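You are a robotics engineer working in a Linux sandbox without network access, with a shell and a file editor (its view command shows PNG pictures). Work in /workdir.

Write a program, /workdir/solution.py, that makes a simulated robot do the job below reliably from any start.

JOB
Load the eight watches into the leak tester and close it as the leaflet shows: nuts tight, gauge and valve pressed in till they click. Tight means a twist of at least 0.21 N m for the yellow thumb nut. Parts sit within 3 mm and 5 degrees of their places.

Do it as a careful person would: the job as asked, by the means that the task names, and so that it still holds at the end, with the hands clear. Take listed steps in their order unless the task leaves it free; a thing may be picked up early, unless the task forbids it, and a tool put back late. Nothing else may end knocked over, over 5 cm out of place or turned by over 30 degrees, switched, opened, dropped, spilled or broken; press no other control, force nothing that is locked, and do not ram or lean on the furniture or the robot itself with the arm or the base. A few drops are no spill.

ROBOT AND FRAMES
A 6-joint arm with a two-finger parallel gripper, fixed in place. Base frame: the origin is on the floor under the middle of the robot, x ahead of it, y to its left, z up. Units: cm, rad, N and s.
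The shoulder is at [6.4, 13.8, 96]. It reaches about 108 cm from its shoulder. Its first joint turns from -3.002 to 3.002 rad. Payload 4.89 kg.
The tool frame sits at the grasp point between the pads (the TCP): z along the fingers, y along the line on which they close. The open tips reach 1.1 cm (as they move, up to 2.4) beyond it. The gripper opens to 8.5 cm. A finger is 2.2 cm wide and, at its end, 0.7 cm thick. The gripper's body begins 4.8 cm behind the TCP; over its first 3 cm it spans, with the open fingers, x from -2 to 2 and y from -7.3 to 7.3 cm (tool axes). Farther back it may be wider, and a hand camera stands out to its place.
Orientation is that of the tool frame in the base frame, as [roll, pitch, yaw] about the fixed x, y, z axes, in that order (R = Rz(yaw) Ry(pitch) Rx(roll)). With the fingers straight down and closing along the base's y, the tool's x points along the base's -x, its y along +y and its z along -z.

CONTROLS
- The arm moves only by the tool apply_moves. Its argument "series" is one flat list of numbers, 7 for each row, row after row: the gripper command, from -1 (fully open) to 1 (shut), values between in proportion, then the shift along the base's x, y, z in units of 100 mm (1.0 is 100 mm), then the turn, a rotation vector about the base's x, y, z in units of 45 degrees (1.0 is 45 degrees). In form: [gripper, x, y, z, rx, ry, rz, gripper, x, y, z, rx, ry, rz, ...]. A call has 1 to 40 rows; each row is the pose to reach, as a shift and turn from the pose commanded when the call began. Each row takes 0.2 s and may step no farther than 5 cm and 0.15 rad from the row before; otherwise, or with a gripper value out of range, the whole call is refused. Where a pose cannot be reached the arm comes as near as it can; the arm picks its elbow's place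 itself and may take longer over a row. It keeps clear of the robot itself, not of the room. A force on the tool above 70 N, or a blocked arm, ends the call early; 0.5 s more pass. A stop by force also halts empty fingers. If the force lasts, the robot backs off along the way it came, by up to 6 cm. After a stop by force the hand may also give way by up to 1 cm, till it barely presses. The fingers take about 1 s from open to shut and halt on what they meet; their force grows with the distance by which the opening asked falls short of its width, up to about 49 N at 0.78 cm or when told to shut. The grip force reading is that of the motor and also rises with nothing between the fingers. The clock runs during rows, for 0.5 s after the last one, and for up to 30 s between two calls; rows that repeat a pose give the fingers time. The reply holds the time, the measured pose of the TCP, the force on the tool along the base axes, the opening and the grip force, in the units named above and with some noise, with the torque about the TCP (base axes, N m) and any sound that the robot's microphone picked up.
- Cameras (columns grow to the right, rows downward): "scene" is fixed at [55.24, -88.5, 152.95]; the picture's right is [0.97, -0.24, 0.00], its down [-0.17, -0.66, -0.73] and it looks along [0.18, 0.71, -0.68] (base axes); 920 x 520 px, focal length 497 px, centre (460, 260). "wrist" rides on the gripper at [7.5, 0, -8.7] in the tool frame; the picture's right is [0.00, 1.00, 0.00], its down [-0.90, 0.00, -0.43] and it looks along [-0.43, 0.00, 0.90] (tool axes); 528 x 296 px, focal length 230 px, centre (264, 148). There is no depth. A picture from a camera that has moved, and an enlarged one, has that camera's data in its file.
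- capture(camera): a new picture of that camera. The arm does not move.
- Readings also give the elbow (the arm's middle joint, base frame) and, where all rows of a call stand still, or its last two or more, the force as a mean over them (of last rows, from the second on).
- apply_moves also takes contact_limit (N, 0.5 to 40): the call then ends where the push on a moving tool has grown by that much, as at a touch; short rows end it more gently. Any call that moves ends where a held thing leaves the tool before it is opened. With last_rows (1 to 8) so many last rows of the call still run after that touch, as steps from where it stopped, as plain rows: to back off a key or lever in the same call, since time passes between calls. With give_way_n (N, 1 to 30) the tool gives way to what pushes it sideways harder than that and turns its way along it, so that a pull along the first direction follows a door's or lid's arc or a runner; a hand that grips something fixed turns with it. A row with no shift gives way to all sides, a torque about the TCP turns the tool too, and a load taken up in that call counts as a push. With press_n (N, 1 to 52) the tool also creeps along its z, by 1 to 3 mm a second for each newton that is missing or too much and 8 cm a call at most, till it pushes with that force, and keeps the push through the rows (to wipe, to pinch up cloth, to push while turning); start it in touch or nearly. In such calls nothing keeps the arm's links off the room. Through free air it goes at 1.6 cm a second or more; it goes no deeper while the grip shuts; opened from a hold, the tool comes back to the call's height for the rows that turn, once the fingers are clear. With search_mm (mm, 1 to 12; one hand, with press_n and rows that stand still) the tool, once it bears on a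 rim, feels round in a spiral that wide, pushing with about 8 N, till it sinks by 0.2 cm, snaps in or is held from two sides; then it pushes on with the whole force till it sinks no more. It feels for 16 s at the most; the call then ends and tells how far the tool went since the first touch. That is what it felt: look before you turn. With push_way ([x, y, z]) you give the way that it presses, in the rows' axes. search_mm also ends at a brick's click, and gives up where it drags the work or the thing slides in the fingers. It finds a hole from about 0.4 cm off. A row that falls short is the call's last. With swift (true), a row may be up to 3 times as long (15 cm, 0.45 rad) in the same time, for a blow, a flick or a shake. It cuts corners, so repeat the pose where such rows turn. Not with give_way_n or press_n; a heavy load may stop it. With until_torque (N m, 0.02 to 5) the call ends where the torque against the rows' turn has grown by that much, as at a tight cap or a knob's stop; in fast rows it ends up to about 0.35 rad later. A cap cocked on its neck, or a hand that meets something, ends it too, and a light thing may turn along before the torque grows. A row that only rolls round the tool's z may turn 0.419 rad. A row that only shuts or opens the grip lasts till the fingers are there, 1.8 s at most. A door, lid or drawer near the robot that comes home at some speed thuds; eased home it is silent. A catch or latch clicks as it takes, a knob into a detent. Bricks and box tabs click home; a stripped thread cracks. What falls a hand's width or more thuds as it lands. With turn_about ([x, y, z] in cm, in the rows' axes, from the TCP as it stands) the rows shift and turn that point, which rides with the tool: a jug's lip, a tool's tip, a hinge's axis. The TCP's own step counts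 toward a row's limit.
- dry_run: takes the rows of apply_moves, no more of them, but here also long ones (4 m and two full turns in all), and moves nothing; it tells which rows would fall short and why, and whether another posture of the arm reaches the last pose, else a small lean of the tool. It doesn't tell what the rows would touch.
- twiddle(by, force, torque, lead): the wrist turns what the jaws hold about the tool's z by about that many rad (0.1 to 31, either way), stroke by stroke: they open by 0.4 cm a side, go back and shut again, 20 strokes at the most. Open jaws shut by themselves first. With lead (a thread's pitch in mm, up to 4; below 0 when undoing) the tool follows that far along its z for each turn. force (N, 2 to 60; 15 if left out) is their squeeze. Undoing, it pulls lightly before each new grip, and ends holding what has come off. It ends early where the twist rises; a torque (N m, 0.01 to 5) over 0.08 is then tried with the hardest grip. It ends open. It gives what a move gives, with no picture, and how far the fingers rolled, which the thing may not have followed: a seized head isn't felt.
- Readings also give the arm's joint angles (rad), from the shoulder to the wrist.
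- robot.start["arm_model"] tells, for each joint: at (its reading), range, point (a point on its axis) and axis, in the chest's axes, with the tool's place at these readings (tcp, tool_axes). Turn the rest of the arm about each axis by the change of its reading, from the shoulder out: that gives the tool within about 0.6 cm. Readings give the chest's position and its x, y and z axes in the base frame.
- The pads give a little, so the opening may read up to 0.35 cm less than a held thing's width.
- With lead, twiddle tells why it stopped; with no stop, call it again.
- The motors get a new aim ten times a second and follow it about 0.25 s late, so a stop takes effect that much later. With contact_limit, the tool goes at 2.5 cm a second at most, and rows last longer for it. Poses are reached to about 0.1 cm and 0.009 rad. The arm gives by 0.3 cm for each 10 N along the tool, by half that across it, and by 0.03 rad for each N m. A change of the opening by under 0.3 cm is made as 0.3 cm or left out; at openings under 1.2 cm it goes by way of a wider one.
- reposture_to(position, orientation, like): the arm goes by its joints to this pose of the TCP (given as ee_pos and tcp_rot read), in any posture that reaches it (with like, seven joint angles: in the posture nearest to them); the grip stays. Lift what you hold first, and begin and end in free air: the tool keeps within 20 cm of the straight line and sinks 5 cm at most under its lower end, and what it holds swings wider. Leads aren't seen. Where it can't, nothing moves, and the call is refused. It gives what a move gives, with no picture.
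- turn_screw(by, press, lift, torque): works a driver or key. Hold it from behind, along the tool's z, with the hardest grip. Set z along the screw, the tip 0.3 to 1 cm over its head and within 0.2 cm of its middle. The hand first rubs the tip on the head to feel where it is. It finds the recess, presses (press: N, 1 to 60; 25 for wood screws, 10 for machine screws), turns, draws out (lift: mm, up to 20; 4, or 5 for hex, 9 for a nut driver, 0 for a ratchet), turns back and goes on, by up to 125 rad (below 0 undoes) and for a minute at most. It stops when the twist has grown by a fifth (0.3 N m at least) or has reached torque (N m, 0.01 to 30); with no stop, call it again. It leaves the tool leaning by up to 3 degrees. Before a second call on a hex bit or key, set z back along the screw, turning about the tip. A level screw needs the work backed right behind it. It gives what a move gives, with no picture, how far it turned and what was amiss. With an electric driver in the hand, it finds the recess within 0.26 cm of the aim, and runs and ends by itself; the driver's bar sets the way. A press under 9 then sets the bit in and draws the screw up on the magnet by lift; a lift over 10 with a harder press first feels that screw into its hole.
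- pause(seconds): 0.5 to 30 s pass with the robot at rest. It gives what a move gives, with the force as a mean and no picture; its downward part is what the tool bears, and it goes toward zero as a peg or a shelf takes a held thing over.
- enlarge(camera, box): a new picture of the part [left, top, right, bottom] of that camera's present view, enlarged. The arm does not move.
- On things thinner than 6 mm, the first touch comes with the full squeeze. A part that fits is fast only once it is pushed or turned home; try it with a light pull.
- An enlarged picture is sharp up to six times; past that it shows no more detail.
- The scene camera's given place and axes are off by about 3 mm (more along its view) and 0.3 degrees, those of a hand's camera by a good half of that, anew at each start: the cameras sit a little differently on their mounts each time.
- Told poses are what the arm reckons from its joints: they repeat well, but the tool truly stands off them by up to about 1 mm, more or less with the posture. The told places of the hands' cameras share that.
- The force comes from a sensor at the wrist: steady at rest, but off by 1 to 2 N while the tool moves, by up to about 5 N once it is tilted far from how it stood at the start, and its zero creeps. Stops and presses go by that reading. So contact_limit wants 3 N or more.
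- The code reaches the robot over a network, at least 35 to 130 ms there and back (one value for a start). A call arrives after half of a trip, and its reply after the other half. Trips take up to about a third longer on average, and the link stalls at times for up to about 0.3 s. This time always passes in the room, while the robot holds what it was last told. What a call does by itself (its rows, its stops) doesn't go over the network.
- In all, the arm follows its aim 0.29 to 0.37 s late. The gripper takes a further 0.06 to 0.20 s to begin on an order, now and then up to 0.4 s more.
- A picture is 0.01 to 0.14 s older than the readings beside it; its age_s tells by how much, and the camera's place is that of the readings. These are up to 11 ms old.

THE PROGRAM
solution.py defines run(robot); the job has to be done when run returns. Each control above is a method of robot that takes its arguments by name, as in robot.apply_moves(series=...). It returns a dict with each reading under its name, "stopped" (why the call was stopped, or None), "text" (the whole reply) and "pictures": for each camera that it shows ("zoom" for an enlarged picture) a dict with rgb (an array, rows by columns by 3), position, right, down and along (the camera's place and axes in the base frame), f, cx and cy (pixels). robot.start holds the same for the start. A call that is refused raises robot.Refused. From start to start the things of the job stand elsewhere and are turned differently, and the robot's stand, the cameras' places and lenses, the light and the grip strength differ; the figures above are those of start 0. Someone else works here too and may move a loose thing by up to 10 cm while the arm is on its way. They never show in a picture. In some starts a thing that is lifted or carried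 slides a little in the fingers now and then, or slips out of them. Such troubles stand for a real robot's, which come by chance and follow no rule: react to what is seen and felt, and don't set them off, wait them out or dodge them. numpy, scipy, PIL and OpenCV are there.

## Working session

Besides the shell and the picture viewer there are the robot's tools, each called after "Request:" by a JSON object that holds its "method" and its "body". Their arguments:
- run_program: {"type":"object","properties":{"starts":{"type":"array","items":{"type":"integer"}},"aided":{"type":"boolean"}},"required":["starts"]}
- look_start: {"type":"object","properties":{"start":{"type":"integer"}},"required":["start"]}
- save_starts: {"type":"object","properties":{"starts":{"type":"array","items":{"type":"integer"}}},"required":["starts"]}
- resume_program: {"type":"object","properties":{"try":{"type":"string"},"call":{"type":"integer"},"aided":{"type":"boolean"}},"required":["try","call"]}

Start 0 reads:
time: 0.0
ee_pos: [54.74, 11.89, 108.04]
tcp_rot: [-3.141, 0.0, 3.142]
force: [0.0, 0.0, 0.0]
moment: [0.0, 0.0, 0.0]
grip_width: 8.53
grasp_force: 0.1
joint angles: [-0.031, -0.009, 0.0, 1.738, 1.731, 1.571, -0.03]
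elbow: [5.69, 0.71, 138.51]
chest position: [0.0, -0.02, 96.01]
chest axes: [[1.0, 0.0, 0.0], [0.0, 1.0, 0.0], [0.0, 0.0, 1.0]]
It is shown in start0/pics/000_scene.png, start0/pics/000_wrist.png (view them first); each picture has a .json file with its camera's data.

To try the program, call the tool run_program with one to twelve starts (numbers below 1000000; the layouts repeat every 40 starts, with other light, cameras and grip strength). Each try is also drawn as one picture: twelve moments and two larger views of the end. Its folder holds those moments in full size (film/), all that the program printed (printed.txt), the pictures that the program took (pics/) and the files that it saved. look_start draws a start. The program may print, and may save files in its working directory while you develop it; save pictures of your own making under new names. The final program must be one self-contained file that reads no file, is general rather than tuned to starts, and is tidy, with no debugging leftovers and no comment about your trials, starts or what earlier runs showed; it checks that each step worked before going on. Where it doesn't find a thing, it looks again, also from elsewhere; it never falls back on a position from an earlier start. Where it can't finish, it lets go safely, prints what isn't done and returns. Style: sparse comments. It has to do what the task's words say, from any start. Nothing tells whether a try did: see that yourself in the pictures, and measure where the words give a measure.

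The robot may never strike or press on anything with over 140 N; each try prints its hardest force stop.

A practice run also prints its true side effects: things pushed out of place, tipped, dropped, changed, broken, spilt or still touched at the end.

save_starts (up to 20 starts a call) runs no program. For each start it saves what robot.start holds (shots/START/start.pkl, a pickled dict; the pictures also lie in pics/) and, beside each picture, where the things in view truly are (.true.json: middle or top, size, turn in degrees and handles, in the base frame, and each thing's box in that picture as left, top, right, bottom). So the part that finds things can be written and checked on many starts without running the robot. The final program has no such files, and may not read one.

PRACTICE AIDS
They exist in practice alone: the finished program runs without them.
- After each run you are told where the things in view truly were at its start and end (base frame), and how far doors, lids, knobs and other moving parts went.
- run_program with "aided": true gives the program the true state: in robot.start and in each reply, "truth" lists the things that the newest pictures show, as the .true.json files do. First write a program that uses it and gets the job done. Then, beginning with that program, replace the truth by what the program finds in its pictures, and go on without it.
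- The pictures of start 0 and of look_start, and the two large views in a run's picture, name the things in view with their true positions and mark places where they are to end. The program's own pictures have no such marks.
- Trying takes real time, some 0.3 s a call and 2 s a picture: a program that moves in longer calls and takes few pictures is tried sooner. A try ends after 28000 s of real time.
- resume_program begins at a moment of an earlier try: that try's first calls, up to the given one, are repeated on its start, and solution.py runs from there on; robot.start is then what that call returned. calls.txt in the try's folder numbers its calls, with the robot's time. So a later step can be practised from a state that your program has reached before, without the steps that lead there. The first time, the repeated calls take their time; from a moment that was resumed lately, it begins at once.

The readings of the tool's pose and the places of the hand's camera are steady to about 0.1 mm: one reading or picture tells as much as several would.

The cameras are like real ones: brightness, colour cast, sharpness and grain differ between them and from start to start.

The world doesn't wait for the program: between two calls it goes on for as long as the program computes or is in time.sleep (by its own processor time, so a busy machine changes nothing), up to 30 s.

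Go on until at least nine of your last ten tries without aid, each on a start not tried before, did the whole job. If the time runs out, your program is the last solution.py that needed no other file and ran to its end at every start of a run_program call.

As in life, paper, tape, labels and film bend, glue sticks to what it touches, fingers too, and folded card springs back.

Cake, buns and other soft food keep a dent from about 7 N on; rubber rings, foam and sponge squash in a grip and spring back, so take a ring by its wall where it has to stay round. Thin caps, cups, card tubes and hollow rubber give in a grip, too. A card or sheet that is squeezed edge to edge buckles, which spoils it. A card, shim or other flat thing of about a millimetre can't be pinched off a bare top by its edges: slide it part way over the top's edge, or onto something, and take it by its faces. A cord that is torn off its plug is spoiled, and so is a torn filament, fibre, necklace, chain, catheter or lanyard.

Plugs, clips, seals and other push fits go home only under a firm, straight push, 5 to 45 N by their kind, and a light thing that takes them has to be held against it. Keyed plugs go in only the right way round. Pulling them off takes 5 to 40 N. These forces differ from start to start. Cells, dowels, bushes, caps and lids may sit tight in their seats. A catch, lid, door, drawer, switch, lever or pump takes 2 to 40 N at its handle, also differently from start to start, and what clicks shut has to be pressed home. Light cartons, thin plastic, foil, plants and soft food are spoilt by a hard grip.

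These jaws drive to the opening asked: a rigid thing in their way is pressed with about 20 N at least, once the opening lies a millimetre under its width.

```bash
cd /workdir; ls -laR . | head -50; cat start0/pics/*.json; nproc; free -g; python3 --version; python3 -c "import cv2, scipy, numpy; print(cv2.__version__, scipy.__version__, numpy.__version__)"
```

```text
.:
total 16
drwxr-xr-x  4 agent agent 4096 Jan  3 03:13 .
drwxr-xr-x 22 root  root  4096 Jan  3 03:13 ..
drwxr-xr-x  2 agent agent 4096 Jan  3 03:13 pics
drwxr-xr-x  3 agent agent 4096 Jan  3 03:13 start0

./pics:
total 8
drwxr-xr-x 2 agent agent 4096 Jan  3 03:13 .
drwxr-xr-x 4 agent agent 4096 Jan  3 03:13 ..

./start0:
total 12
drwxr-xr-x 3 agent agent 4096 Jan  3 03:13 .
drwxr-xr-x 4 agent agent 4096 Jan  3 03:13 ..
drwxr-xr-x 2 agent agent 4096 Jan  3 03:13 pics

./start0/pics:
total 948
drwxr-xr-x 2 agent agent   4096 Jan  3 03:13 .
drwxr-xr-x 3 agent agent   4096 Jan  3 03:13 ..
-rw-r--r-- 1 agent agent    196 Jan  1  1970 000_scene.json
-rw-r--r-- 1 agent agent 720123 Jan  1  1970 000_scene.png
-rw-r--r-- 1 agent agent    195 Jan  1  1970 000_wrist.json
-rw-r--r-- 1 agent agent 230060 Jan  1  1970 000_wrist.png
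{"position": [55.24, -88.5, 152.95], "right": [0.9698, -0.2438, 0.0], "down": [-0.1666, -0.6624, -0.7304], "along": [0.1781, 0.7083, -0.6831], "f": 497.4, "cx": 460.0, "cy": 260.0, "age_s": 0.115}{"position": [47.26, 11.83, 116.72], "right": [0.0015, 1.0, -0.0009], "down": [0.9024, -0.0009, 0.4309], "along": [0.4309, -0.0014, -0.9024], "f": 230.0, "cx": 264.0, "cy": 148.0, "age_s": 0.093}2
               total        used        free      shared  buff/cache   available
Mem:               3           0           3           0           0           3
Swap:              0           0           0
Python 3.13.15
4.12.0 1.16.1 2.3.5
```

View /workdir/start0/pics/000_scene.png

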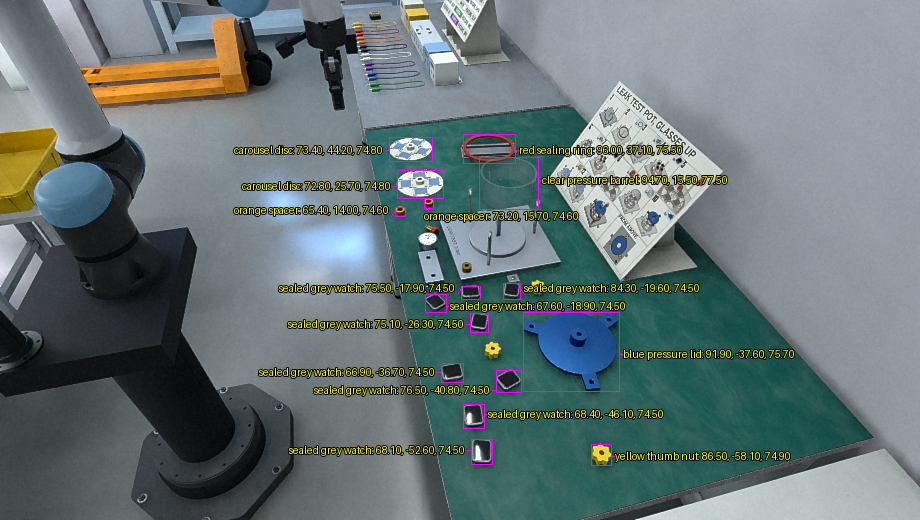

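View /workdir/start0/pics/000_wrist.png

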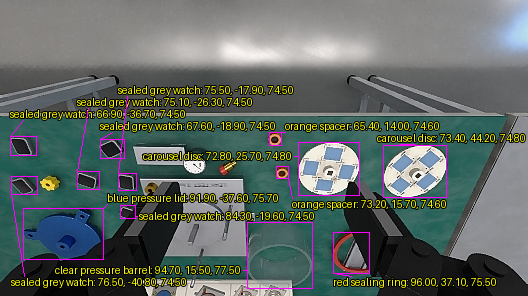

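Request:
{"method": "save_starts", "body": {"starts": [0,1,2,3,4,5,6,7,8,9,10,11,12,13,14,15,16,17,18,19]}}

```text
shots/0: start.pkl, pics/000_scene.true.json, pics/000_wrist.true.json
shots/1: start.pkl, pics/000_scene.true.json, pics/000_wrist.true.json
shots/2: start.pkl, pics/000_scene.true.json, pics/000_wrist.true.json
shots/3: start.pkl, pics/000_scene.true.json, pics/000_wrist.true.json
shots/4: start.pkl, pics/000_scene.true.json, pics/000_wrist.true.json
shots/5: start.pkl, pics/000_scene.true.json, pics/000_wrist.true.json
shots/6: start.pkl, pics/000_scene.true.json, pics/000_wrist.true.json
shots/7: start.pkl, pics/000_scene.true.json, pics/000_wrist.true.json
shots/8: start.pkl, pics/000_scene.true.json, pics/000_wrist.true.json
shots/9: start.pkl, pics/000_scene.true.json, pics/000_wrist.true.json
shots/10: start.pkl, pics/000_scene.true.json, pics/000_wrist.true.json
shots/11: start.pkl, pics/000_scene.true.json, pics/000_wrist.true.json
shots/12: start.pkl, pics/000_scene.true.json, pics/000_wrist.true.json
shots/13: start.pkl, pics/000_scene.true.json, pics/000_wrist.true.json
shots/14: start.pkl, pics/000_scene.true.json, pics/000_wrist.true.json
shots/15: start.pkl, pics/000_scene.true.json, pics/000_wrist.true.json
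shots/16: start.pkl, pics/000_scene.true.json, pics/000_wrist.true.json
shots/17: start.pkl, pics/000_scene.true.json, pics/000_wrist.true.json
shots/18: start.pkl, pics/000_scene.true.json, pics/000_wrist.true.json
shots/19: start.pkl, pics/000_scene.true.json, pics/000_wrist.true.json
```

Request:
{"method": "look_start", "body": {"start": 1}}

```text
time: 0.0
ee_pos: [36.75, -52.79, 105.17]
tcp_rot: [3.142, 0.0, -3.141]
force: [0.0, 0.0, 0.0]
moment: [0.0, 0.0, 0.0]
grip_width: 8.51
grasp_force: 0.0
joint angles: [-1.265, 0.265, 0.0, 1.501, 1.766, 1.571, -1.265]
elbow: [10.01, -10.39, 137.01]
chest position: [0.01, 0.01, 96.01]
chest axes: [[1.0, 0.0, 0.0], [0.0, 1.0, 0.0], [0.0, 0.0, 1.0]]
pictures: runs/002_start1/pics/000_scene.png, runs/002_start1/pics/000_wrist.png
```

```bash
cd /workdir; cat shots/0/pics/000_scene.true.json; echo; cat shots/0/pics/000_wrist.true.json; echo; ls shots/0 shots/0/pics runs/002_start1 runs/002_start1/pics; python3 -c "
import pickle
d=pickle.load(open('shots/0/start.pkl','rb'))
for k,v in d.items():
    if k=='pictures':
        for c,p in v.items():
            print(c,{a:(b.shape if a=='rgb' else b) for a,b in p.items()})
    else: print(k,v)
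"
```

```text
{"time_s": 0.0, "things": [{"name": "red sealing ring", "centre": [96.0, 37.1, 75.5], "size": [15.5, 15.5, 0.5], "yaw": -9.0, "tilt": 0, "foot_top_z": [75.3, 75.8], "box": [463, 134, 515, 163]}, {"name": "clear pressure barrel", "centre": [94.7, 15.5, 77.5], "size": [14.9, 14.9, 7.0], "yaw": 153.0, "tilt": 0, "foot_top_z": [74.0, 81.0], "box": [479, 157, 538, 209]}, {"name": "blue pressure lid", "centre": [91.9, -37.6, 75.7], "size": [19.7, 18.1, 3.5], "yaw": 172.0, "tilt": 0, "foot_top_z": [74.0, 77.5], "box": [523, 312, 619, 391]}, {"name": "carousel disc", "centre": [73.4, 44.2, 74.8], "size": [12.8, 12.8, 1.6], "yaw": -125.0, "tilt": 0, "foot_top_z": [74.0, 75.6], "box": [389, 137, 432, 161]}, {"name": "orange spacer", "centre": [73.2, 15.7, 74.6], "size": [2.4, 2.4, 1.2], "yaw": 2.0, "tilt": 0, "foot_top_z": [74.0, 75.2], "box": [424, 198, 433, 208]}, {"name": "sealed grey watch", "centre": [84.3, -19.6, 74.5], "size": [3.3, 3.9, 1.1], "yaw": 155.0, "tilt": 0, "foot_top_z": [74.0, 75.1], "box": [503, 283, 520, 299]}, {"name": "sealed grey watch", "centre": [67.6, -18.9, 74.5], "size": [3.3, 3.9, 1.1], "yaw": -157.0, "tilt": 0, "foot_top_z": [74.0, 75.1], "box": [425, 294, 446, 312]}, {"name": "sealed grey watch", "centre": [66.9, -36.7, 74.5], "size": [3.3, 3.9, 1.1], "yaw": -93.0, "tilt": 0, "foot_top_z": [74.0, 75.1], "box": [441, 363, 463, 382]}, {"name": "sealed grey watch", "centre": [75.1, -26.3, 74.5], "size": [3.3, 3.9, 1.1], "yaw": -25.0, "tilt": 0, "foot_top_z": [74.0, 75.1], "box": [470, 313, 488, 332]}, {"name": "carousel disc", "centre": [72.8, 25.7, 74.8], "size": [12.8, 12.8, 1.6], "yaw": 83.0, "tilt": 0, "foot_top_z": [74.0, 75.6], "box": [397, 170, 443, 198]}, {"name": "orange spacer", "centre": [65.4, 14.0, 74.6], "size": [2.4, 2.4,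 1.2], "yaw": 60.0, "tilt": 0, "foot_top_z": [74.0, 75.2], "box": [395, 207, 405, 216]}, {"name": "sealed grey watch", "centre": [75.5, -17.9, 74.5], "size": [3.3, 3.9, 1.1], "yaw": -101.0, "tilt": 0, "foot_top_z": [74.0, 75.1], "box": [461, 286, 480, 299]}, {"name": "sealed grey watch", "centre": [68.4, -46.1, 74.5], "size": [3.3, 3.9, 1.1], "yaw": 172.0, "tilt": 0, "foot_top_z": [74.0, 75.1], "box": [463, 404, 484, 428]}, {"name": "sealed grey watch", "centre": [68.1, -52.6, 74.5], "size": [3.3, 3.9, 1.1], "yaw": 162.0, "tilt": 0, "foot_top_z": [74.0, 75.1], "box": [471, 439, 492, 464]}, {"name": "sealed grey watch", "centre": [76.5, -40.8, 74.5], "size": [3.3, 3.9, 1.1], "yaw": -72.0, "tilt": 0, "foot_top_z": [74.0, 75.1], "box": [496, 370, 521, 392]}, {"name": "yellow thumb nut", "centre": [86.5, -58.1, 74.9], "size": [3.0, 3.0, 1.9], "yaw": 74.0, "tilt": 0, "foot_top_z": [74.0, 75.9], "box": [591, 444, 611, 465]}]}
{"time_s": 0.0, "things": [{"name": "red sealing ring", "centre": [96.0, 37.1, 75.5], "size": [15.5, 15.5, 0.5], "yaw": -9.0, "tilt": 0, "foot_top_z": [75.3, 75.8], "box": [333, 232, 369, 273]}, {"name": "clear pressure barrel", "centre": [94.7, 15.5, 77.5], "size": [14.9, 14.9, 7.0], "yaw": 153.0, "tilt": 0, "foot_top_z": [74.0, 81.0], "box": [247, 222, 312, 288]}, {"name": "blue pressure lid", "centre": [91.9, -37.6, 75.7], "size": [19.7, 18.1, 3.5], "yaw": 172.0, "tilt": 0, "foot_top_z": [74.0, 77.5], "box": [23, 208, 103, 259]}, {"name": "carousel disc", "centre": [73.4, 44.2, 74.8], "size": [12.8, 12.8, 1.6], "yaw": -125.0, "tilt": 0, "foot_top_z": [74.0, 75.6], "box": [383, 145, 446, 197]}, {"name": "orange spacer", "centre": [73.2, 15.7, 74.6], "size": [2.4, 2.4, 1.2], "yaw": 2.0, "tilt": 0, "foot_top_z": [74.0, 75.2], "box": [276, 166, 288, 178]},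 {"name": "sealed grey watch", "centre": [84.3, -19.6, 74.5], "size": [3.3, 3.9, 1.1], "yaw": 155.0, "tilt": 0, "foot_top_z": [74.0, 75.1], "box": [120, 205, 135, 218]}, {"name": "sealed grey watch", "centre": [67.6, -18.9, 74.5], "size": [3.3, 3.9, 1.1], "yaw": -157.0, "tilt": 0, "foot_top_z": [74.0, 75.1], "box": [100, 139, 124, 158]}, {"name": "sealed grey watch", "centre": [66.9, -36.7, 74.5], "size": [3.3, 3.9, 1.1], "yaw": -93.0, "tilt": 0, "foot_top_z": [74.0, 75.1], "box": [10, 136, 36, 155]}, {"name": "sealed grey watch", "centre": [75.1, -26.3, 74.5], "size": [3.3, 3.9, 1.1], "yaw": -25.0, "tilt": 0, "foot_top_z": [74.0, 75.1], "box": [77, 171, 99, 189]}, {"name": "carousel disc", "centre": [72.8, 25.7, 74.8], "size": [12.8, 12.8, 1.6], "yaw": 83.0, "tilt": 0, "foot_top_z": [74.0, 75.6], "box": [298, 142, 359, 195]}, {"name": "orange spacer", "centre": [65.4, 14.0, 74.6], "size": [2.4, 2.4, 1.2], "yaw": 60.0, "tilt": 0, "foot_top_z": [74.0, 75.2], "box": [269, 132, 281, 145]}, {"name": "sealed grey watch", "centre": [75.5, -17.9, 74.5], "size": [3.3, 3.9, 1.1], "yaw": -101.0, "tilt": 0, "foot_top_z": [74.0, 75.1], "box": [118, 173, 136, 190]}, {"name": "sealed grey watch", "centre": [68.4, -46.1, 74.5], "size": [3.3, 3.9, 1.1], "yaw": 172.0, "tilt": 0, "foot_top_z": [74.0, 75.1]}, {"name": "sealed grey watch", "centre": [68.1, -52.6, 74.5], "size": [3.3, 3.9, 1.1], "yaw": 162.0, "tilt": 0, "foot_top_z": [74.0, 75.1]}, {"name": "sealed grey watch", "centre": [76.5, -40.8, 74.5], "size": [3.3, 3.9, 1.1], "yaw": -72.0, "tilt": 0, "foot_top_z": [74.0, 75.1], "box": [11, 176, 37, 194]}, {"name": "yellow thumb nut", "centre": [86.5, -58.1, 74.9], "size": [3.0, 3.0, 1.9], "yaw": 74.0, "tilt": 0, "foot_top_z": [74.0, 75.9]}]}
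runs/002_start1:
pics

runs/002_start1/pics:
000_scene.json
000_scene.png
000_wrist.json
000_wrist.png

shots/0:
pics
start.pkl

shots/0/pics:
000_scene.json
000_scene.png
000_scene.true.json
000_wrist.json
000_wrist.png
000_wrist.true.json
stopped None
text time: 0.0
ee_pos: [54.74, 11.89, 108.04]
tcp_rot: [-3.141, 0.0, 3.142]
force: [0.0, 0.0, 0.0]
moment: [0.0, 0.0, 0.0]
grip_width: 8.53
grasp_force: 0.1
joint angles: [-0.031, -0.009, 0.0, 1.738, 1.731, 1.571, -0.03]
elbow: [5.69, 0.71, 138.51]
chest position: [0.0, -0.02, 96.01]
chest axes: [[1.0, 0.0, 0.0], [0.0, 1.0, 0.0], [0.0, 0.0, 1.0]]
time 0.0
ee_pos [54.74, 11.89, 108.04]
tcp_rot [-3.141, 0.0, 3.142]
force [0.0, 0.0, 0.0]
moment [0.0, 0.0, 0.0]
grip_width 8.53
grasp_force 0.1
joint angles [-0.031, -0.009, 0.0, 1.738, 1.731, 1.571, -0.03]
elbow [5.69, 0.71, 138.51]
chest position [0.0, -0.02, 96.01]
chest axes [[1.0, 0.0, 0.0], [0.0, 1.0, 0.0], [0.0, 0.0, 1.0]]
scene {'position': array([ 55.24, -88.5 , 152.95]), 'right': array([ 0.9698, -0.2438,  0.    ]), 'down': array([-0.1666, -0.6624, -0.7304]), 'along': array([ 0.1781,  0.7083, -0.6831]), 'f': 497.4, 'cx': 460.0, 'cy': 260.0, 'age_s': 0.115, 'rgb': (520, 920, 3)}
wrist {'position': array([ 47.26,  11.83, 116.72]), 'right': array([ 1.5e-03,  1.0e+00, -9.0e-04]), 'down': array([ 9.024e-01, -9.000e-04,  4.309e-01]), 'along': array([ 0.4309, -0.0014, -0.9024]), 'f': 230.0, 'cx': 264.0, 'cy': 148.0, 'age_s': 0.093, 'rgb': (296, 528, 3)}
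arm_model {'at': [-0.03089, -0.00838, 0.0, 1.73922, 1.73137, 1.5708, -0.03019], 'range': [[-2.96706, 2.96706], [-1.65806, 1.95477], [0.0, 0.0], [0.03491, 2.86234], [-1.15192, 4.76475], [-2.96706, 2.96706], [-3.05433, 3.05433]], 'point': [[6.0, 0.0, 0.0], [6.43, 13.79, 0.0], [6.43, 13.79, 0.0], [5.67, 0.71, 42.5], [44.35, -0.48, 36.25], [44.74, 12.21, 36.25], [54.74, 11.9, 26.26]], 'axis': [[0.0, 0.0, 1.0], [0.0309, 0.9995, 0.0], [0.0, 0.0, 0.0], [0.0309, 0.9995, 0.0], [-0.0309, -0.9995, 0.0], [-0.9995, 0.0309, -0.0006], [0.0006, 0.0, -1.0]], 'slides': [False, False, False, False, False, False, False], 'tcp': [54.75, 11.9, 12.05], 'tool_axes': [[-1.0, 0.0007, -0.0006], [0.0007, 1.0, 0.0], [0.0006, 0.0, -1.0]]}
```

View /workdir/runs/002_start1/pics/000_scene.png

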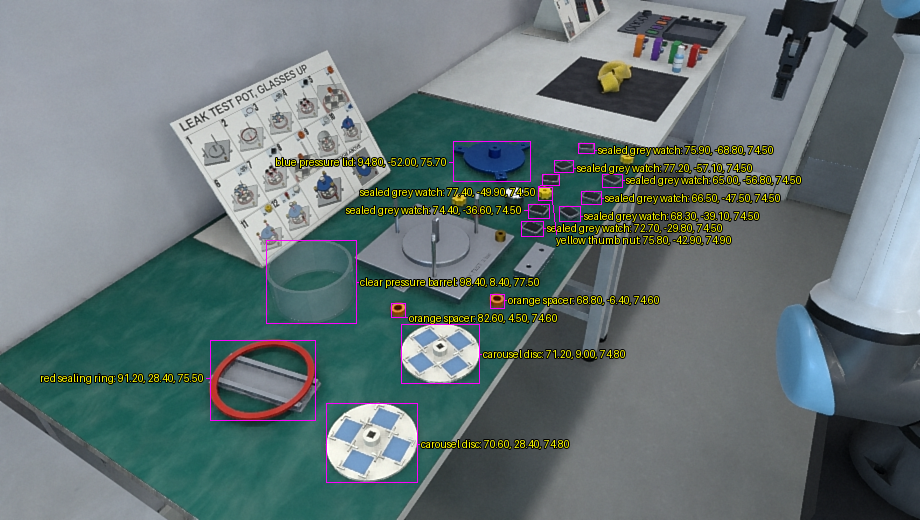

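```bash
cd /workdir; cat > solution.py <<'EOF'
import numpy as np
def run(robot):
    for box in ([165,40,400,270],[170,50,290,170],[260,40,380,160],[200,150,320,270],[290,110,410,230],[340,180,580,315],[440,130,640,245],[300,290,520,490],[190,230,370,430]):
        r = robot.enlarge(camera="scene", box=box)
        print(r["text"], r["pictures"]["zoom"]["rgb"].shape, {k:v for k,v in r["pictures"]["zoom"].items() if k!='rgb'})
EOF
python3 - <<'EOF'
import json,glob,pickle,numpy as np
for s in range(20):
    d=pickle.load(open(f'shots/{s}/start.pkl','rb'))
    p=d['pictures']['scene']
    t=json.load(open(f'shots/{s}/pics/000_scene.true.json'))['things']
    names={}
    for x in t: names[x['name']]=names.get(x['name'],0)+1
    print(s,d['ee_pos'],p['position'],p['along'].round(2),p['f'],d['pictures']['wrist']['f'],d['chest position'], 'z',min(x['foot_top_z'][0] for x in t), len(t))
print(names)
EOF
```

```text
0 [54.74, 11.89, 108.04] [ 55.24 -88.5  152.95] [ 0.18  0.71 -0.68] 497.4 230.0 [0.0, -0.02, 96.01] z 74.0 16
1 [36.75, -52.79, 105.17] [ 33.7   67.58 148.62] [ 0.4  -0.68 -0.62] 615.5 230.0 [0.01, 0.01, 96.01] z 74.0 16
2 [41.3, -38.43, 110.23] [  3.83  80.72 145.19] [ 0.55 -0.61 -0.57] 614.9 230.0 [-0.03, 0.01, 96.0] z 74.0 16
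3 [56.8, -4.12, 110.1] [ 12.45 -81.26 166.91] [ 0.38  0.46 -0.8 ] 511.4 230.0 [-0.01, 0.0, 95.99] z 74.0 16
4 [43.4, -30.34, 106.98] [ 21.94  52.18 174.69] [ 0.47 -0.41 -0.78] 575.8 230.0 [0.0, -0.01, 95.99] z 74.0 16
5 [55.24, 9.45, 105.5] [ 25.86 -87.87 150.13] [ 0.4   0.67 -0.63] 580.6 230.0 [0.0, -0.0, 96.0] z 74.0 16
6 [62.09, -11.27, 103.67] [ 20.36  58.61 151.52] [ 0.47 -0.61 -0.63] 632.2 230.0 [-0.03, -0.02, 96.01] z 74.0 16
7 [27.51, -38.41, 103.99] [ 16.5  -88.28 152.9 ] [ 0.47  0.63 -0.62] 607.7 230.0 [-0.0, -0.02, 95.99] z 74.0 16
8 [32.98, -41.4, 106.23] [ 22.68 -76.74 173.35] [ 0.44  0.48 -0.76] 550.2 230.0 [-0.0, -0.0, 96.02] z 74.0 16
9 [37.1, -29.46, 106.02] [ 27.33 -74.59 176.92] [ 0.4   0.41 -0.82] 513.2 230.0 [-0.01, 0.01, 96.01] z 74.0 16
10 [56.21, 25.74, 105.92] [  2.98 -72.36 157.69] [ 0.56  0.5  -0.66] 597.4 230.0 [-0.01, -0.01, 96.0] z 74.0 16
11 [42.77, -28.44, 105.76] [ 25.29 -98.25 164.46] [ 0.32  0.57 -0.75] 466.9 230.0 [0.01, -0.01, 95.99] z 74.0 16
12 [44.73, -29.98, 105.9] [  4.59  96.86 171.34] [ 0.44 -0.64 -0.63] 714.3 230.0 [0.01, 0.01, 96.01] z 74.0 16
13 [42.33, -33.31, 108.03] [ 23.7   58.91 153.3 ] [ 0.4  -0.64 -0.65] 592.4 230.0 [-0.01, -0.0, 96.0] z 74.0 16
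14 [23.97, -39.54, 111.52] [ 11.31  77.1  203.19] [ 0.33 -0.52 -0.79] 714.3 230.0 [0.01, -0.01, 96.0] z 74.0 16
15 [55.64, -6.86, 111.84] [ 14.53 -76.82 166.24] [ 0.4   0.51 -0.77] 582.2 230.0 [-0.01, -0.02, 95.99] z 74.0 16
16 [56.05, -0.21, 113.5] [ 27.55 -65.32 176.94] [ 0.36  0.43 -0.82] 473.0 230.0 [-0.01, -0.01, 96.0] z 74.0 16
17 [31.08, -31.0, 106.01] [ 26.92  67.57 147.73] [ 0.4  -0.69 -0.6 ] 564.4 230.0 [0.01, 0.0, 96.0] z 74.0 16
18 [45.51, 18.23, 105.06] [ 12.08 -69.03 177.08] [ 0.46  0.39 -0.8 ] 542.4 230.0 [0.01, 0.01, 96.01] z 74.0 16
19 [54.45, -29.29, 111.29] [-34.63 -73.91 159.21] [ 0.63  0.26 -0.73] 526.5 230.0 [-0.01, 0.0, 96.0] z 74.0 16
{'red sealing ring': 1, 'clear pressure barrel': 1, 'blue pressure lid': 1, 'carousel disc': 2, 'orange spacer': 2, 'sealed grey watch': 8, 'yellow thumb nut': 1}
```

Request:
{"method": "run_program", "body": {"starts": [1], "aided": true}}

```text
start 1: the program ran to its end; ended at 1 s after 9 calls; force stops 0; side effects: none; picture: runs/003_start1/film.png
truly, at the start (base frame, cm): red sealing ring middle [91.2, 28.4, 75.5], turned 10.0 degrees; clear pressure barrel middle [98.4, 8.4, 77.5], turned -96.0 degrees; blue pressure lid middle [94.8, -52.0, 75.7], turned -83.0 degrees; carousel disc middle [70.6, 28.4, 74.8], turned 8.0 degrees; orange spacer middle [82.6, 4.5, 74.6], turned -83.0 degrees; sealed grey watch middle [72.7, -29.8, 74.5], turned -94.0 degrees; sealed grey watch middle [68.3, -39.1, 74.5], turned -115.0 degrees; sealed grey watch middle [65.0, -56.8, 74.5], turned 76.0 degrees; sealed grey watch middle [66.5, -47.5, 74.5], turned 91.0 degrees; carousel disc middle [71.2, 9.0, 74.8], turned 158.0 degrees; orange spacer middle [68.8, -6.4, 74.6], turned 84.0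 degrees; sealed grey watch middle [77.2, -57.1, 74.5], turned 155.0 degrees; sealed grey watch middle [74.4, -36.6, 74.5], turned -88.0 degrees; sealed grey watch middle [75.9, -68.8, 74.5], turned -70.0 degrees; sealed grey watch middle [77.4, -49.9, 74.5], turned -71.0 degrees; yellow thumb nut middle [75.8, -42.9, 74.9], turned -61.0 degrees
truly, at the end (base frame, cm): red sealing ring middle [91.2, 28.4, 75.5], turned 10.0 degrees; clear pressure barrel middle [98.4, 8.4, 77.5], turned -96.0 degrees; blue pressure lid middle [94.8, -52.0, 75.7], turned -83.0 degrees; carousel disc middle [70.6, 28.4, 74.8], turned 8.0 degrees; orange spacer middle [82.6, 4.5, 74.6], turned -83.0 degrees; sealed grey watch middle [72.7, -29.8, 74.5], turned -94.0 degrees; sealed grey watch middle [68.3, -39.1, 74.5], turned -115.0 degrees; sealed grey watch middle [65.0, -56.8, 74.5], turned 76.0 degrees; sealed grey watch middle [66.5, -47.5, 74.5], turned 91.0 degrees; carousel disc middle [71.2, 9.0, 74.8], turned 158.0 degrees; orange spacer middle [68.8, -6.4, 74.6], turned 84.0 degrees; sealed grey watch middle [77.2, -57.1, 74.5], turned 155.0 degrees; sealed grey watch middle [74.4, -36.6, 74.5], turned -88.0 degrees; sealed grey watch middle [75.9, -68.8, 74.5], turned -70.0 degrees; sealed grey watch middle [77.4, -49.9, 74.5], turned -71.0 degrees; yellow thumb nut middle [75.8, -42.9, 74.9], turned -61.0 degrees
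n': array([-0.3125,  0.5318, -0.7871]), 'along': array([ 0.3988, -0.6786, -0.6168]), 'f': 1391.6, 'cx': 861.3, 'cy': 497.4, 'age_s': 0.035}
4.33 times; it has an f, cx and cy of its own (520, 920, 3) {'position': array([ 33.7 ,  67.58, 148.62]), 'right': array([-0.8621, -0.5067,  0.    ]), 'down': array([-0.3125,  0.5318, -0.7871]), 'along': array([ 0.3988, -0.6786, -0.6168]), 'f': 2667.2, 'cx': 1456.7, 'cy': 910.0, 'age_s': 0.036}
4.33 times; it has an f, cx and cy of its own (520, 920, 3) {'position': array([ 33.7 ,  67.58, 148.62]), 'right': array([-0.8621, -0.5067,  0.    ]), 'down': array([-0.3125,  0.5318, -0.7871]), 'along': array([ 0.3988, -0.6786, -0.6168]), 'f': 2667.2, 'cx': 1066.7, 'cy': 953.3, 'age_s': 0.026}
4.33 times; it has an f, cx and cy of its own (520, 920, 3) {'position': array([ 33.7 ,  67.58, 148.62]), 'right': array([-0.8621, -0.5067,  0.    ]), 'down': array([-0.3125,  0.5318, -0.7871]), 'along': array([ 0.3988, -0.6786, -0.6168]), 'f': 2667.2, 'cx': 1326.7, 'cy': 476.7, 'age_s': 0.027}
4.33 times; it has an f, cx and cy of its own (520, 920, 3) {'position': array([ 33.7 ,  67.58, 148.62]), 'right': array([-0.8621, -0.5067,  0.    ]), 'down': array([-0.3125,  0.5318, -0.7871]), 'along': array([ 0.3988, -0.6786, -0.6168]), 'f': 2667.2, 'cx': 936.7, 'cy': 650.0, 'age_s': 0.04}
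3.83 times; it has an f, cx and cy of its own (520, 920, 3) {'position': array([ 33.7 ,  67.58, 148.62]), 'right': array([-0.8621, -0.5067,  0.    ]), 'down': array([-0.3125,  0.5318, -0.7871]), 'along': array([ 0.3988, -0.6786, -0.6168]), 'f': 2359.5, 'cx': 460.0, 'cy': 307.9, 'age_s': 0.041}
4.52 times; it has an f, cx and cy of its own (520, 920, 3) {'position': array([ 33.7 ,  67.58, 148.62]), 'right': array([-0.8621, -0.5067,  0.    ]), 'down': array([-0.3125,  0.5318, -0.7871]), 'along': array([ 0.3988, -0.6786, -0.6168]), 'f': 2783.2, 'cx': 98.3, 'cy': 587.8, 'age_s': 0.041}
2.60 times; it has an f, cx and cy of its own (520, 920, 3) {'position': array([ 33.7 ,  67.58, 148.62]), 'right': array([-0.8621, -0.5067,  0.    ]), 'down': array([-0.3125,  0.5318, -0.7871]), 'along': array([ 0.3988, -0.6786, -0.6168]), 'f': 1600.3, 'cx': 590.0, 'cy': -78.0, 'age_s': 0.032}
2.60 times; it has an f, cx and cy of its own (520, 920, 3) {'position': array([ 33.7 ,  67.58, 148.62]), 'right': array([-0.8621, -0.5067,  0.    ]), 'down': array([-0.3125,  0.5318, -0.7871]), 'along': array([ 0.3988, -0.6786, -0.6168]), 'f': 1600.3, 'cx': 928.0, 'cy': 78.0, 'age_s': 0.032}
```

```bash
cd /workdir; ls runs/003_start1 runs/003_start1/pics; cat runs/003_start1/calls.txt
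```

```text
runs/003_start1:
calls.txt
film
film.png
pics
printed.txt
solution.py

runs/003_start1/pics:
000_scene.json
000_scene.png
000_wrist.json
000_wrist.png
001_zoom.json
001_zoom.png
002_zoom.json
002_zoom.png
003_zoom.json
003_zoom.png
004_zoom.json
004_zoom.png
005_zoom.json
005_zoom.png
006_zoom.json
006_zoom.png
007_zoom.json
007_zoom.png
008_zoom.json
008_zoom.png
009_zoom.json
009_zoom.png
1 0.1 s enlarge
2 0.2 s enlarge
3 0.2 s enlarge
4 0.3 s enlarge
5 0.4 s enlarge
6 0.5 s enlarge
7 0.6 s enlarge
8 0.7 s enlarge
9 0.8 s enlarge
```

View /workdir/runs/003_start1/pics/002_zoom.png

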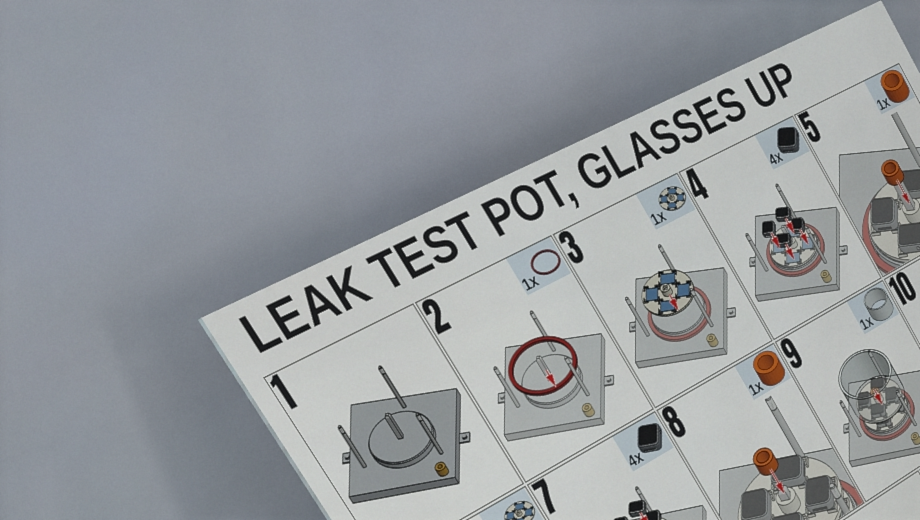

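View /workdir/runs/003_start1/pics/006_zoom.png

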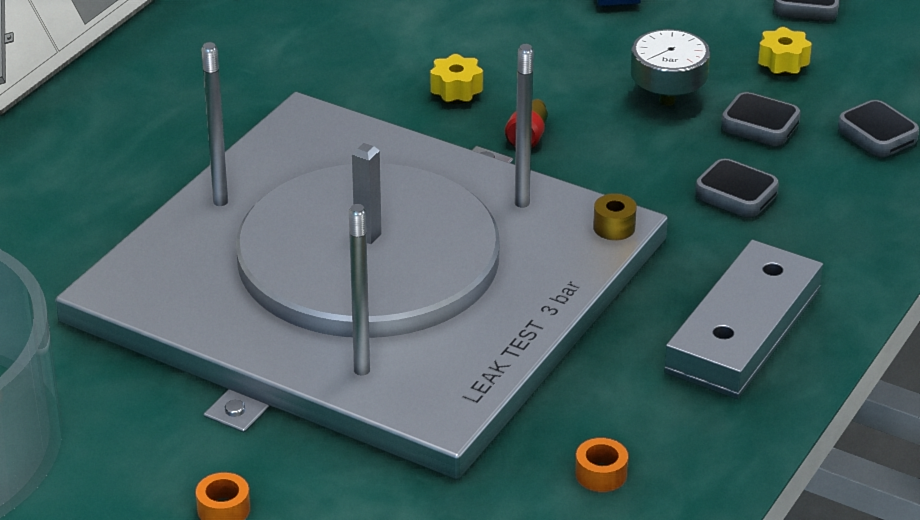

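View /workdir/runs/003_start1/pics/004_zoom.png

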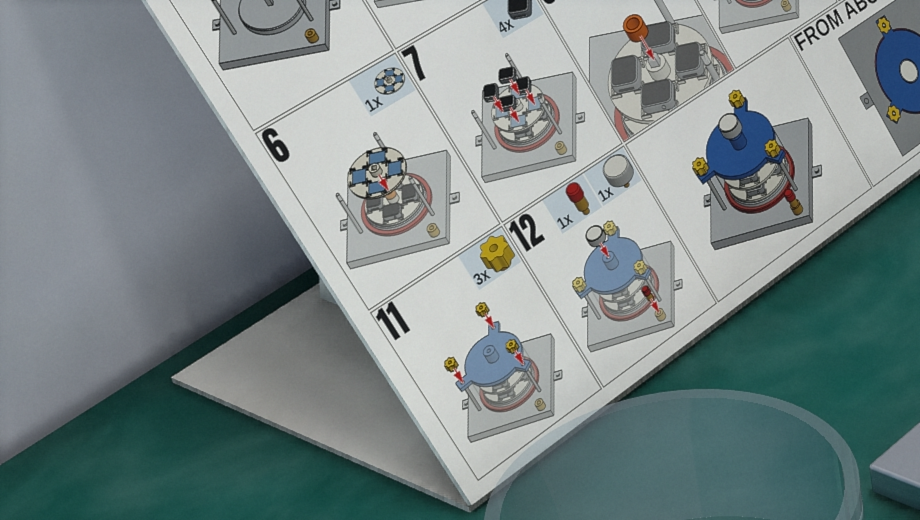

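View /workdir/runs/003_start1/pics/005_zoom.png

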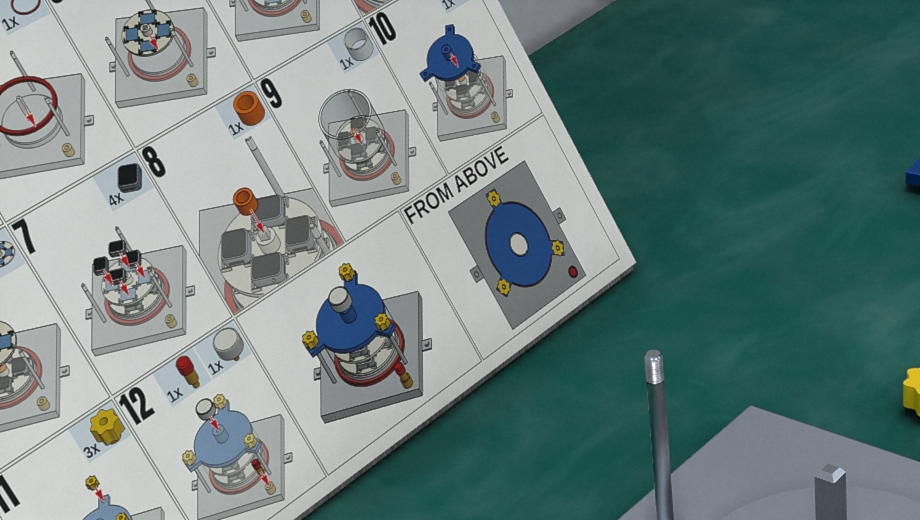

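View /workdir/runs/003_start1/pics/009_zoom.png

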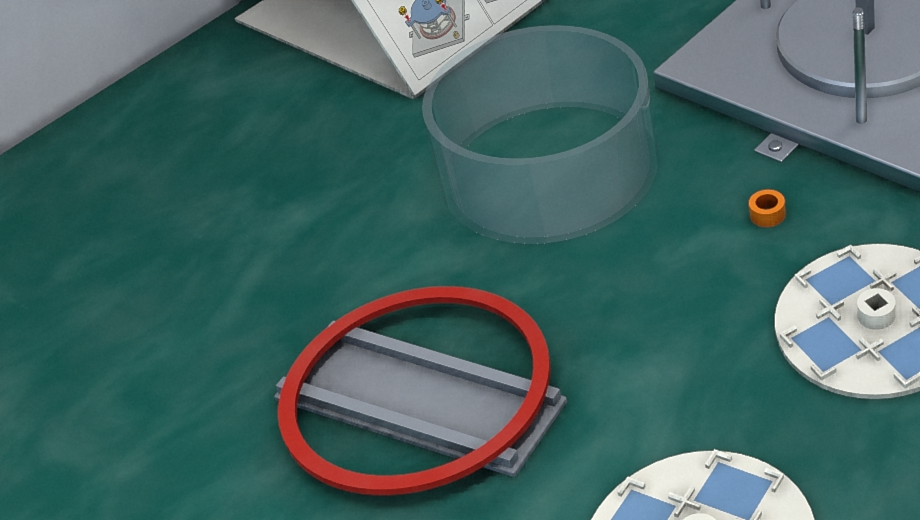

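Request:
{"method": "save_starts", "body": {"starts": [40,41,42,43,44,45,46,47,48,49,50,51,52,53,54,55,56,57,58,59]}}

```text
shots/40: start.pkl, pics/000_scene.true.json, pics/000_wrist.true.json
shots/41: start.pkl, pics/000_scene.true.json, pics/000_wrist.true.json
shots/42: start.pkl, pics/000_scene.true.json, pics/000_wrist.true.json
shots/43: start.pkl, pics/000_scene.true.json, pics/000_wrist.true.json
shots/44: start.pkl, pics/000_scene.true.json, pics/000_wrist.true.json
shots/45: start.pkl, pics/000_scene.true.json, pics/000_wrist.true.json
shots/46: start.pkl, pics/000_scene.true.json, pics/000_wrist.true.json
shots/47: start.pkl, pics/000_scene.true.json, pics/000_wrist.true.json
shots/48: start.pkl, pics/000_scene.true.json, pics/000_wrist.true.json
shots/49: start.pkl, pics/000_scene.true.json, pics/000_wrist.true.json
shots/50: start.pkl, pics/000_scene.true.json, pics/000_wrist.true.json
shots/51: start.pkl, pics/000_scene.true.json, pics/000_wrist.true.json
shots/52: start.pkl, pics/000_scene.true.json, pics/000_wrist.true.json
shots/53: start.pkl, pics/000_scene.true.json, pics/000_wrist.true.json
shots/54: start.pkl, pics/000_scene.true.json, pics/000_wrist.true.json
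shots/55: start.pkl, pics/000_scene.true.json, pics/000_wrist.true.json
shots/56: start.pkl, pics/000_scene.true.json, pics/000_wrist.true.json
shots/57: start.pkl, pics/000_scene.true.json, pics/000_wrist.true.json
shots/58: start.pkl, pics/000_scene.true.json, pics/000_wrist.true.json
shots/59: start.pkl, pics/000_scene.true.json, pics/000_wrist.true.json
```

```bash
cd /workdir; mkdir -p tools tmp; cat > tools/ortho.py <<'EOF'
import numpy as np, cv2, pickle, json
def proj(c,P):
    d=np.asarray(P,float)-c['position']
    z=d@c['along']
    return np.stack([c['cx']+c['f']*(d@c['right'])/z, c['cy']+c['f']*(d@c['down'])/z],-1)
def ortho(c,z,x0,x1,y0,y1,s):
    # rows: x descending; cols: y descending
    xs=np.arange(x1,x0,-1/s); ys=np.arange(y1,y0,-1/s)
    X,Y=np.meshgrid(xs,ys,indexing='ij')
    uv=proj(c,np.stack([X,Y,np.full_like(X,z)],-1)).astype(np.float32)-0.5
    return cv2.remap(c['rgb'],uv[...,0],uv[...,1],cv2.INTER_CUBIC)
def loadpic(path):
    c={k:(np.array(v) if isinstance(v,list) else v) for k,v in json.load(open(path.replace('.png','.json'))).items()}
    c['rgb']=cv2.imread(path)[...,::-1].copy()
    return c
EOF
python3 - <<'EOF'
import sys; sys.path.insert(0,'tools')
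from ortho import *
ims=[]
for s in range(20):
    d=pickle.load(open(f'shots/{s}/start.pkl','rb'))
    im=ortho(d['pictures']['scene'],74.5,45,120,-85,75,3)
    cv2.putText(im,str(s),(5,20),0,0.7,(255,255,0),2)
    ims.append(im)
for k in range(2):
    sub=ims[k*10:k*10+10]+[ims[0]*0]*2
    cv2.imwrite(f'tmp/lay{k}.png',np.vstack([np.hstack(sub[i*3:i*3+3]) for i in range(4)])[...,::-1])
EOF
```

```text
(no output)
```

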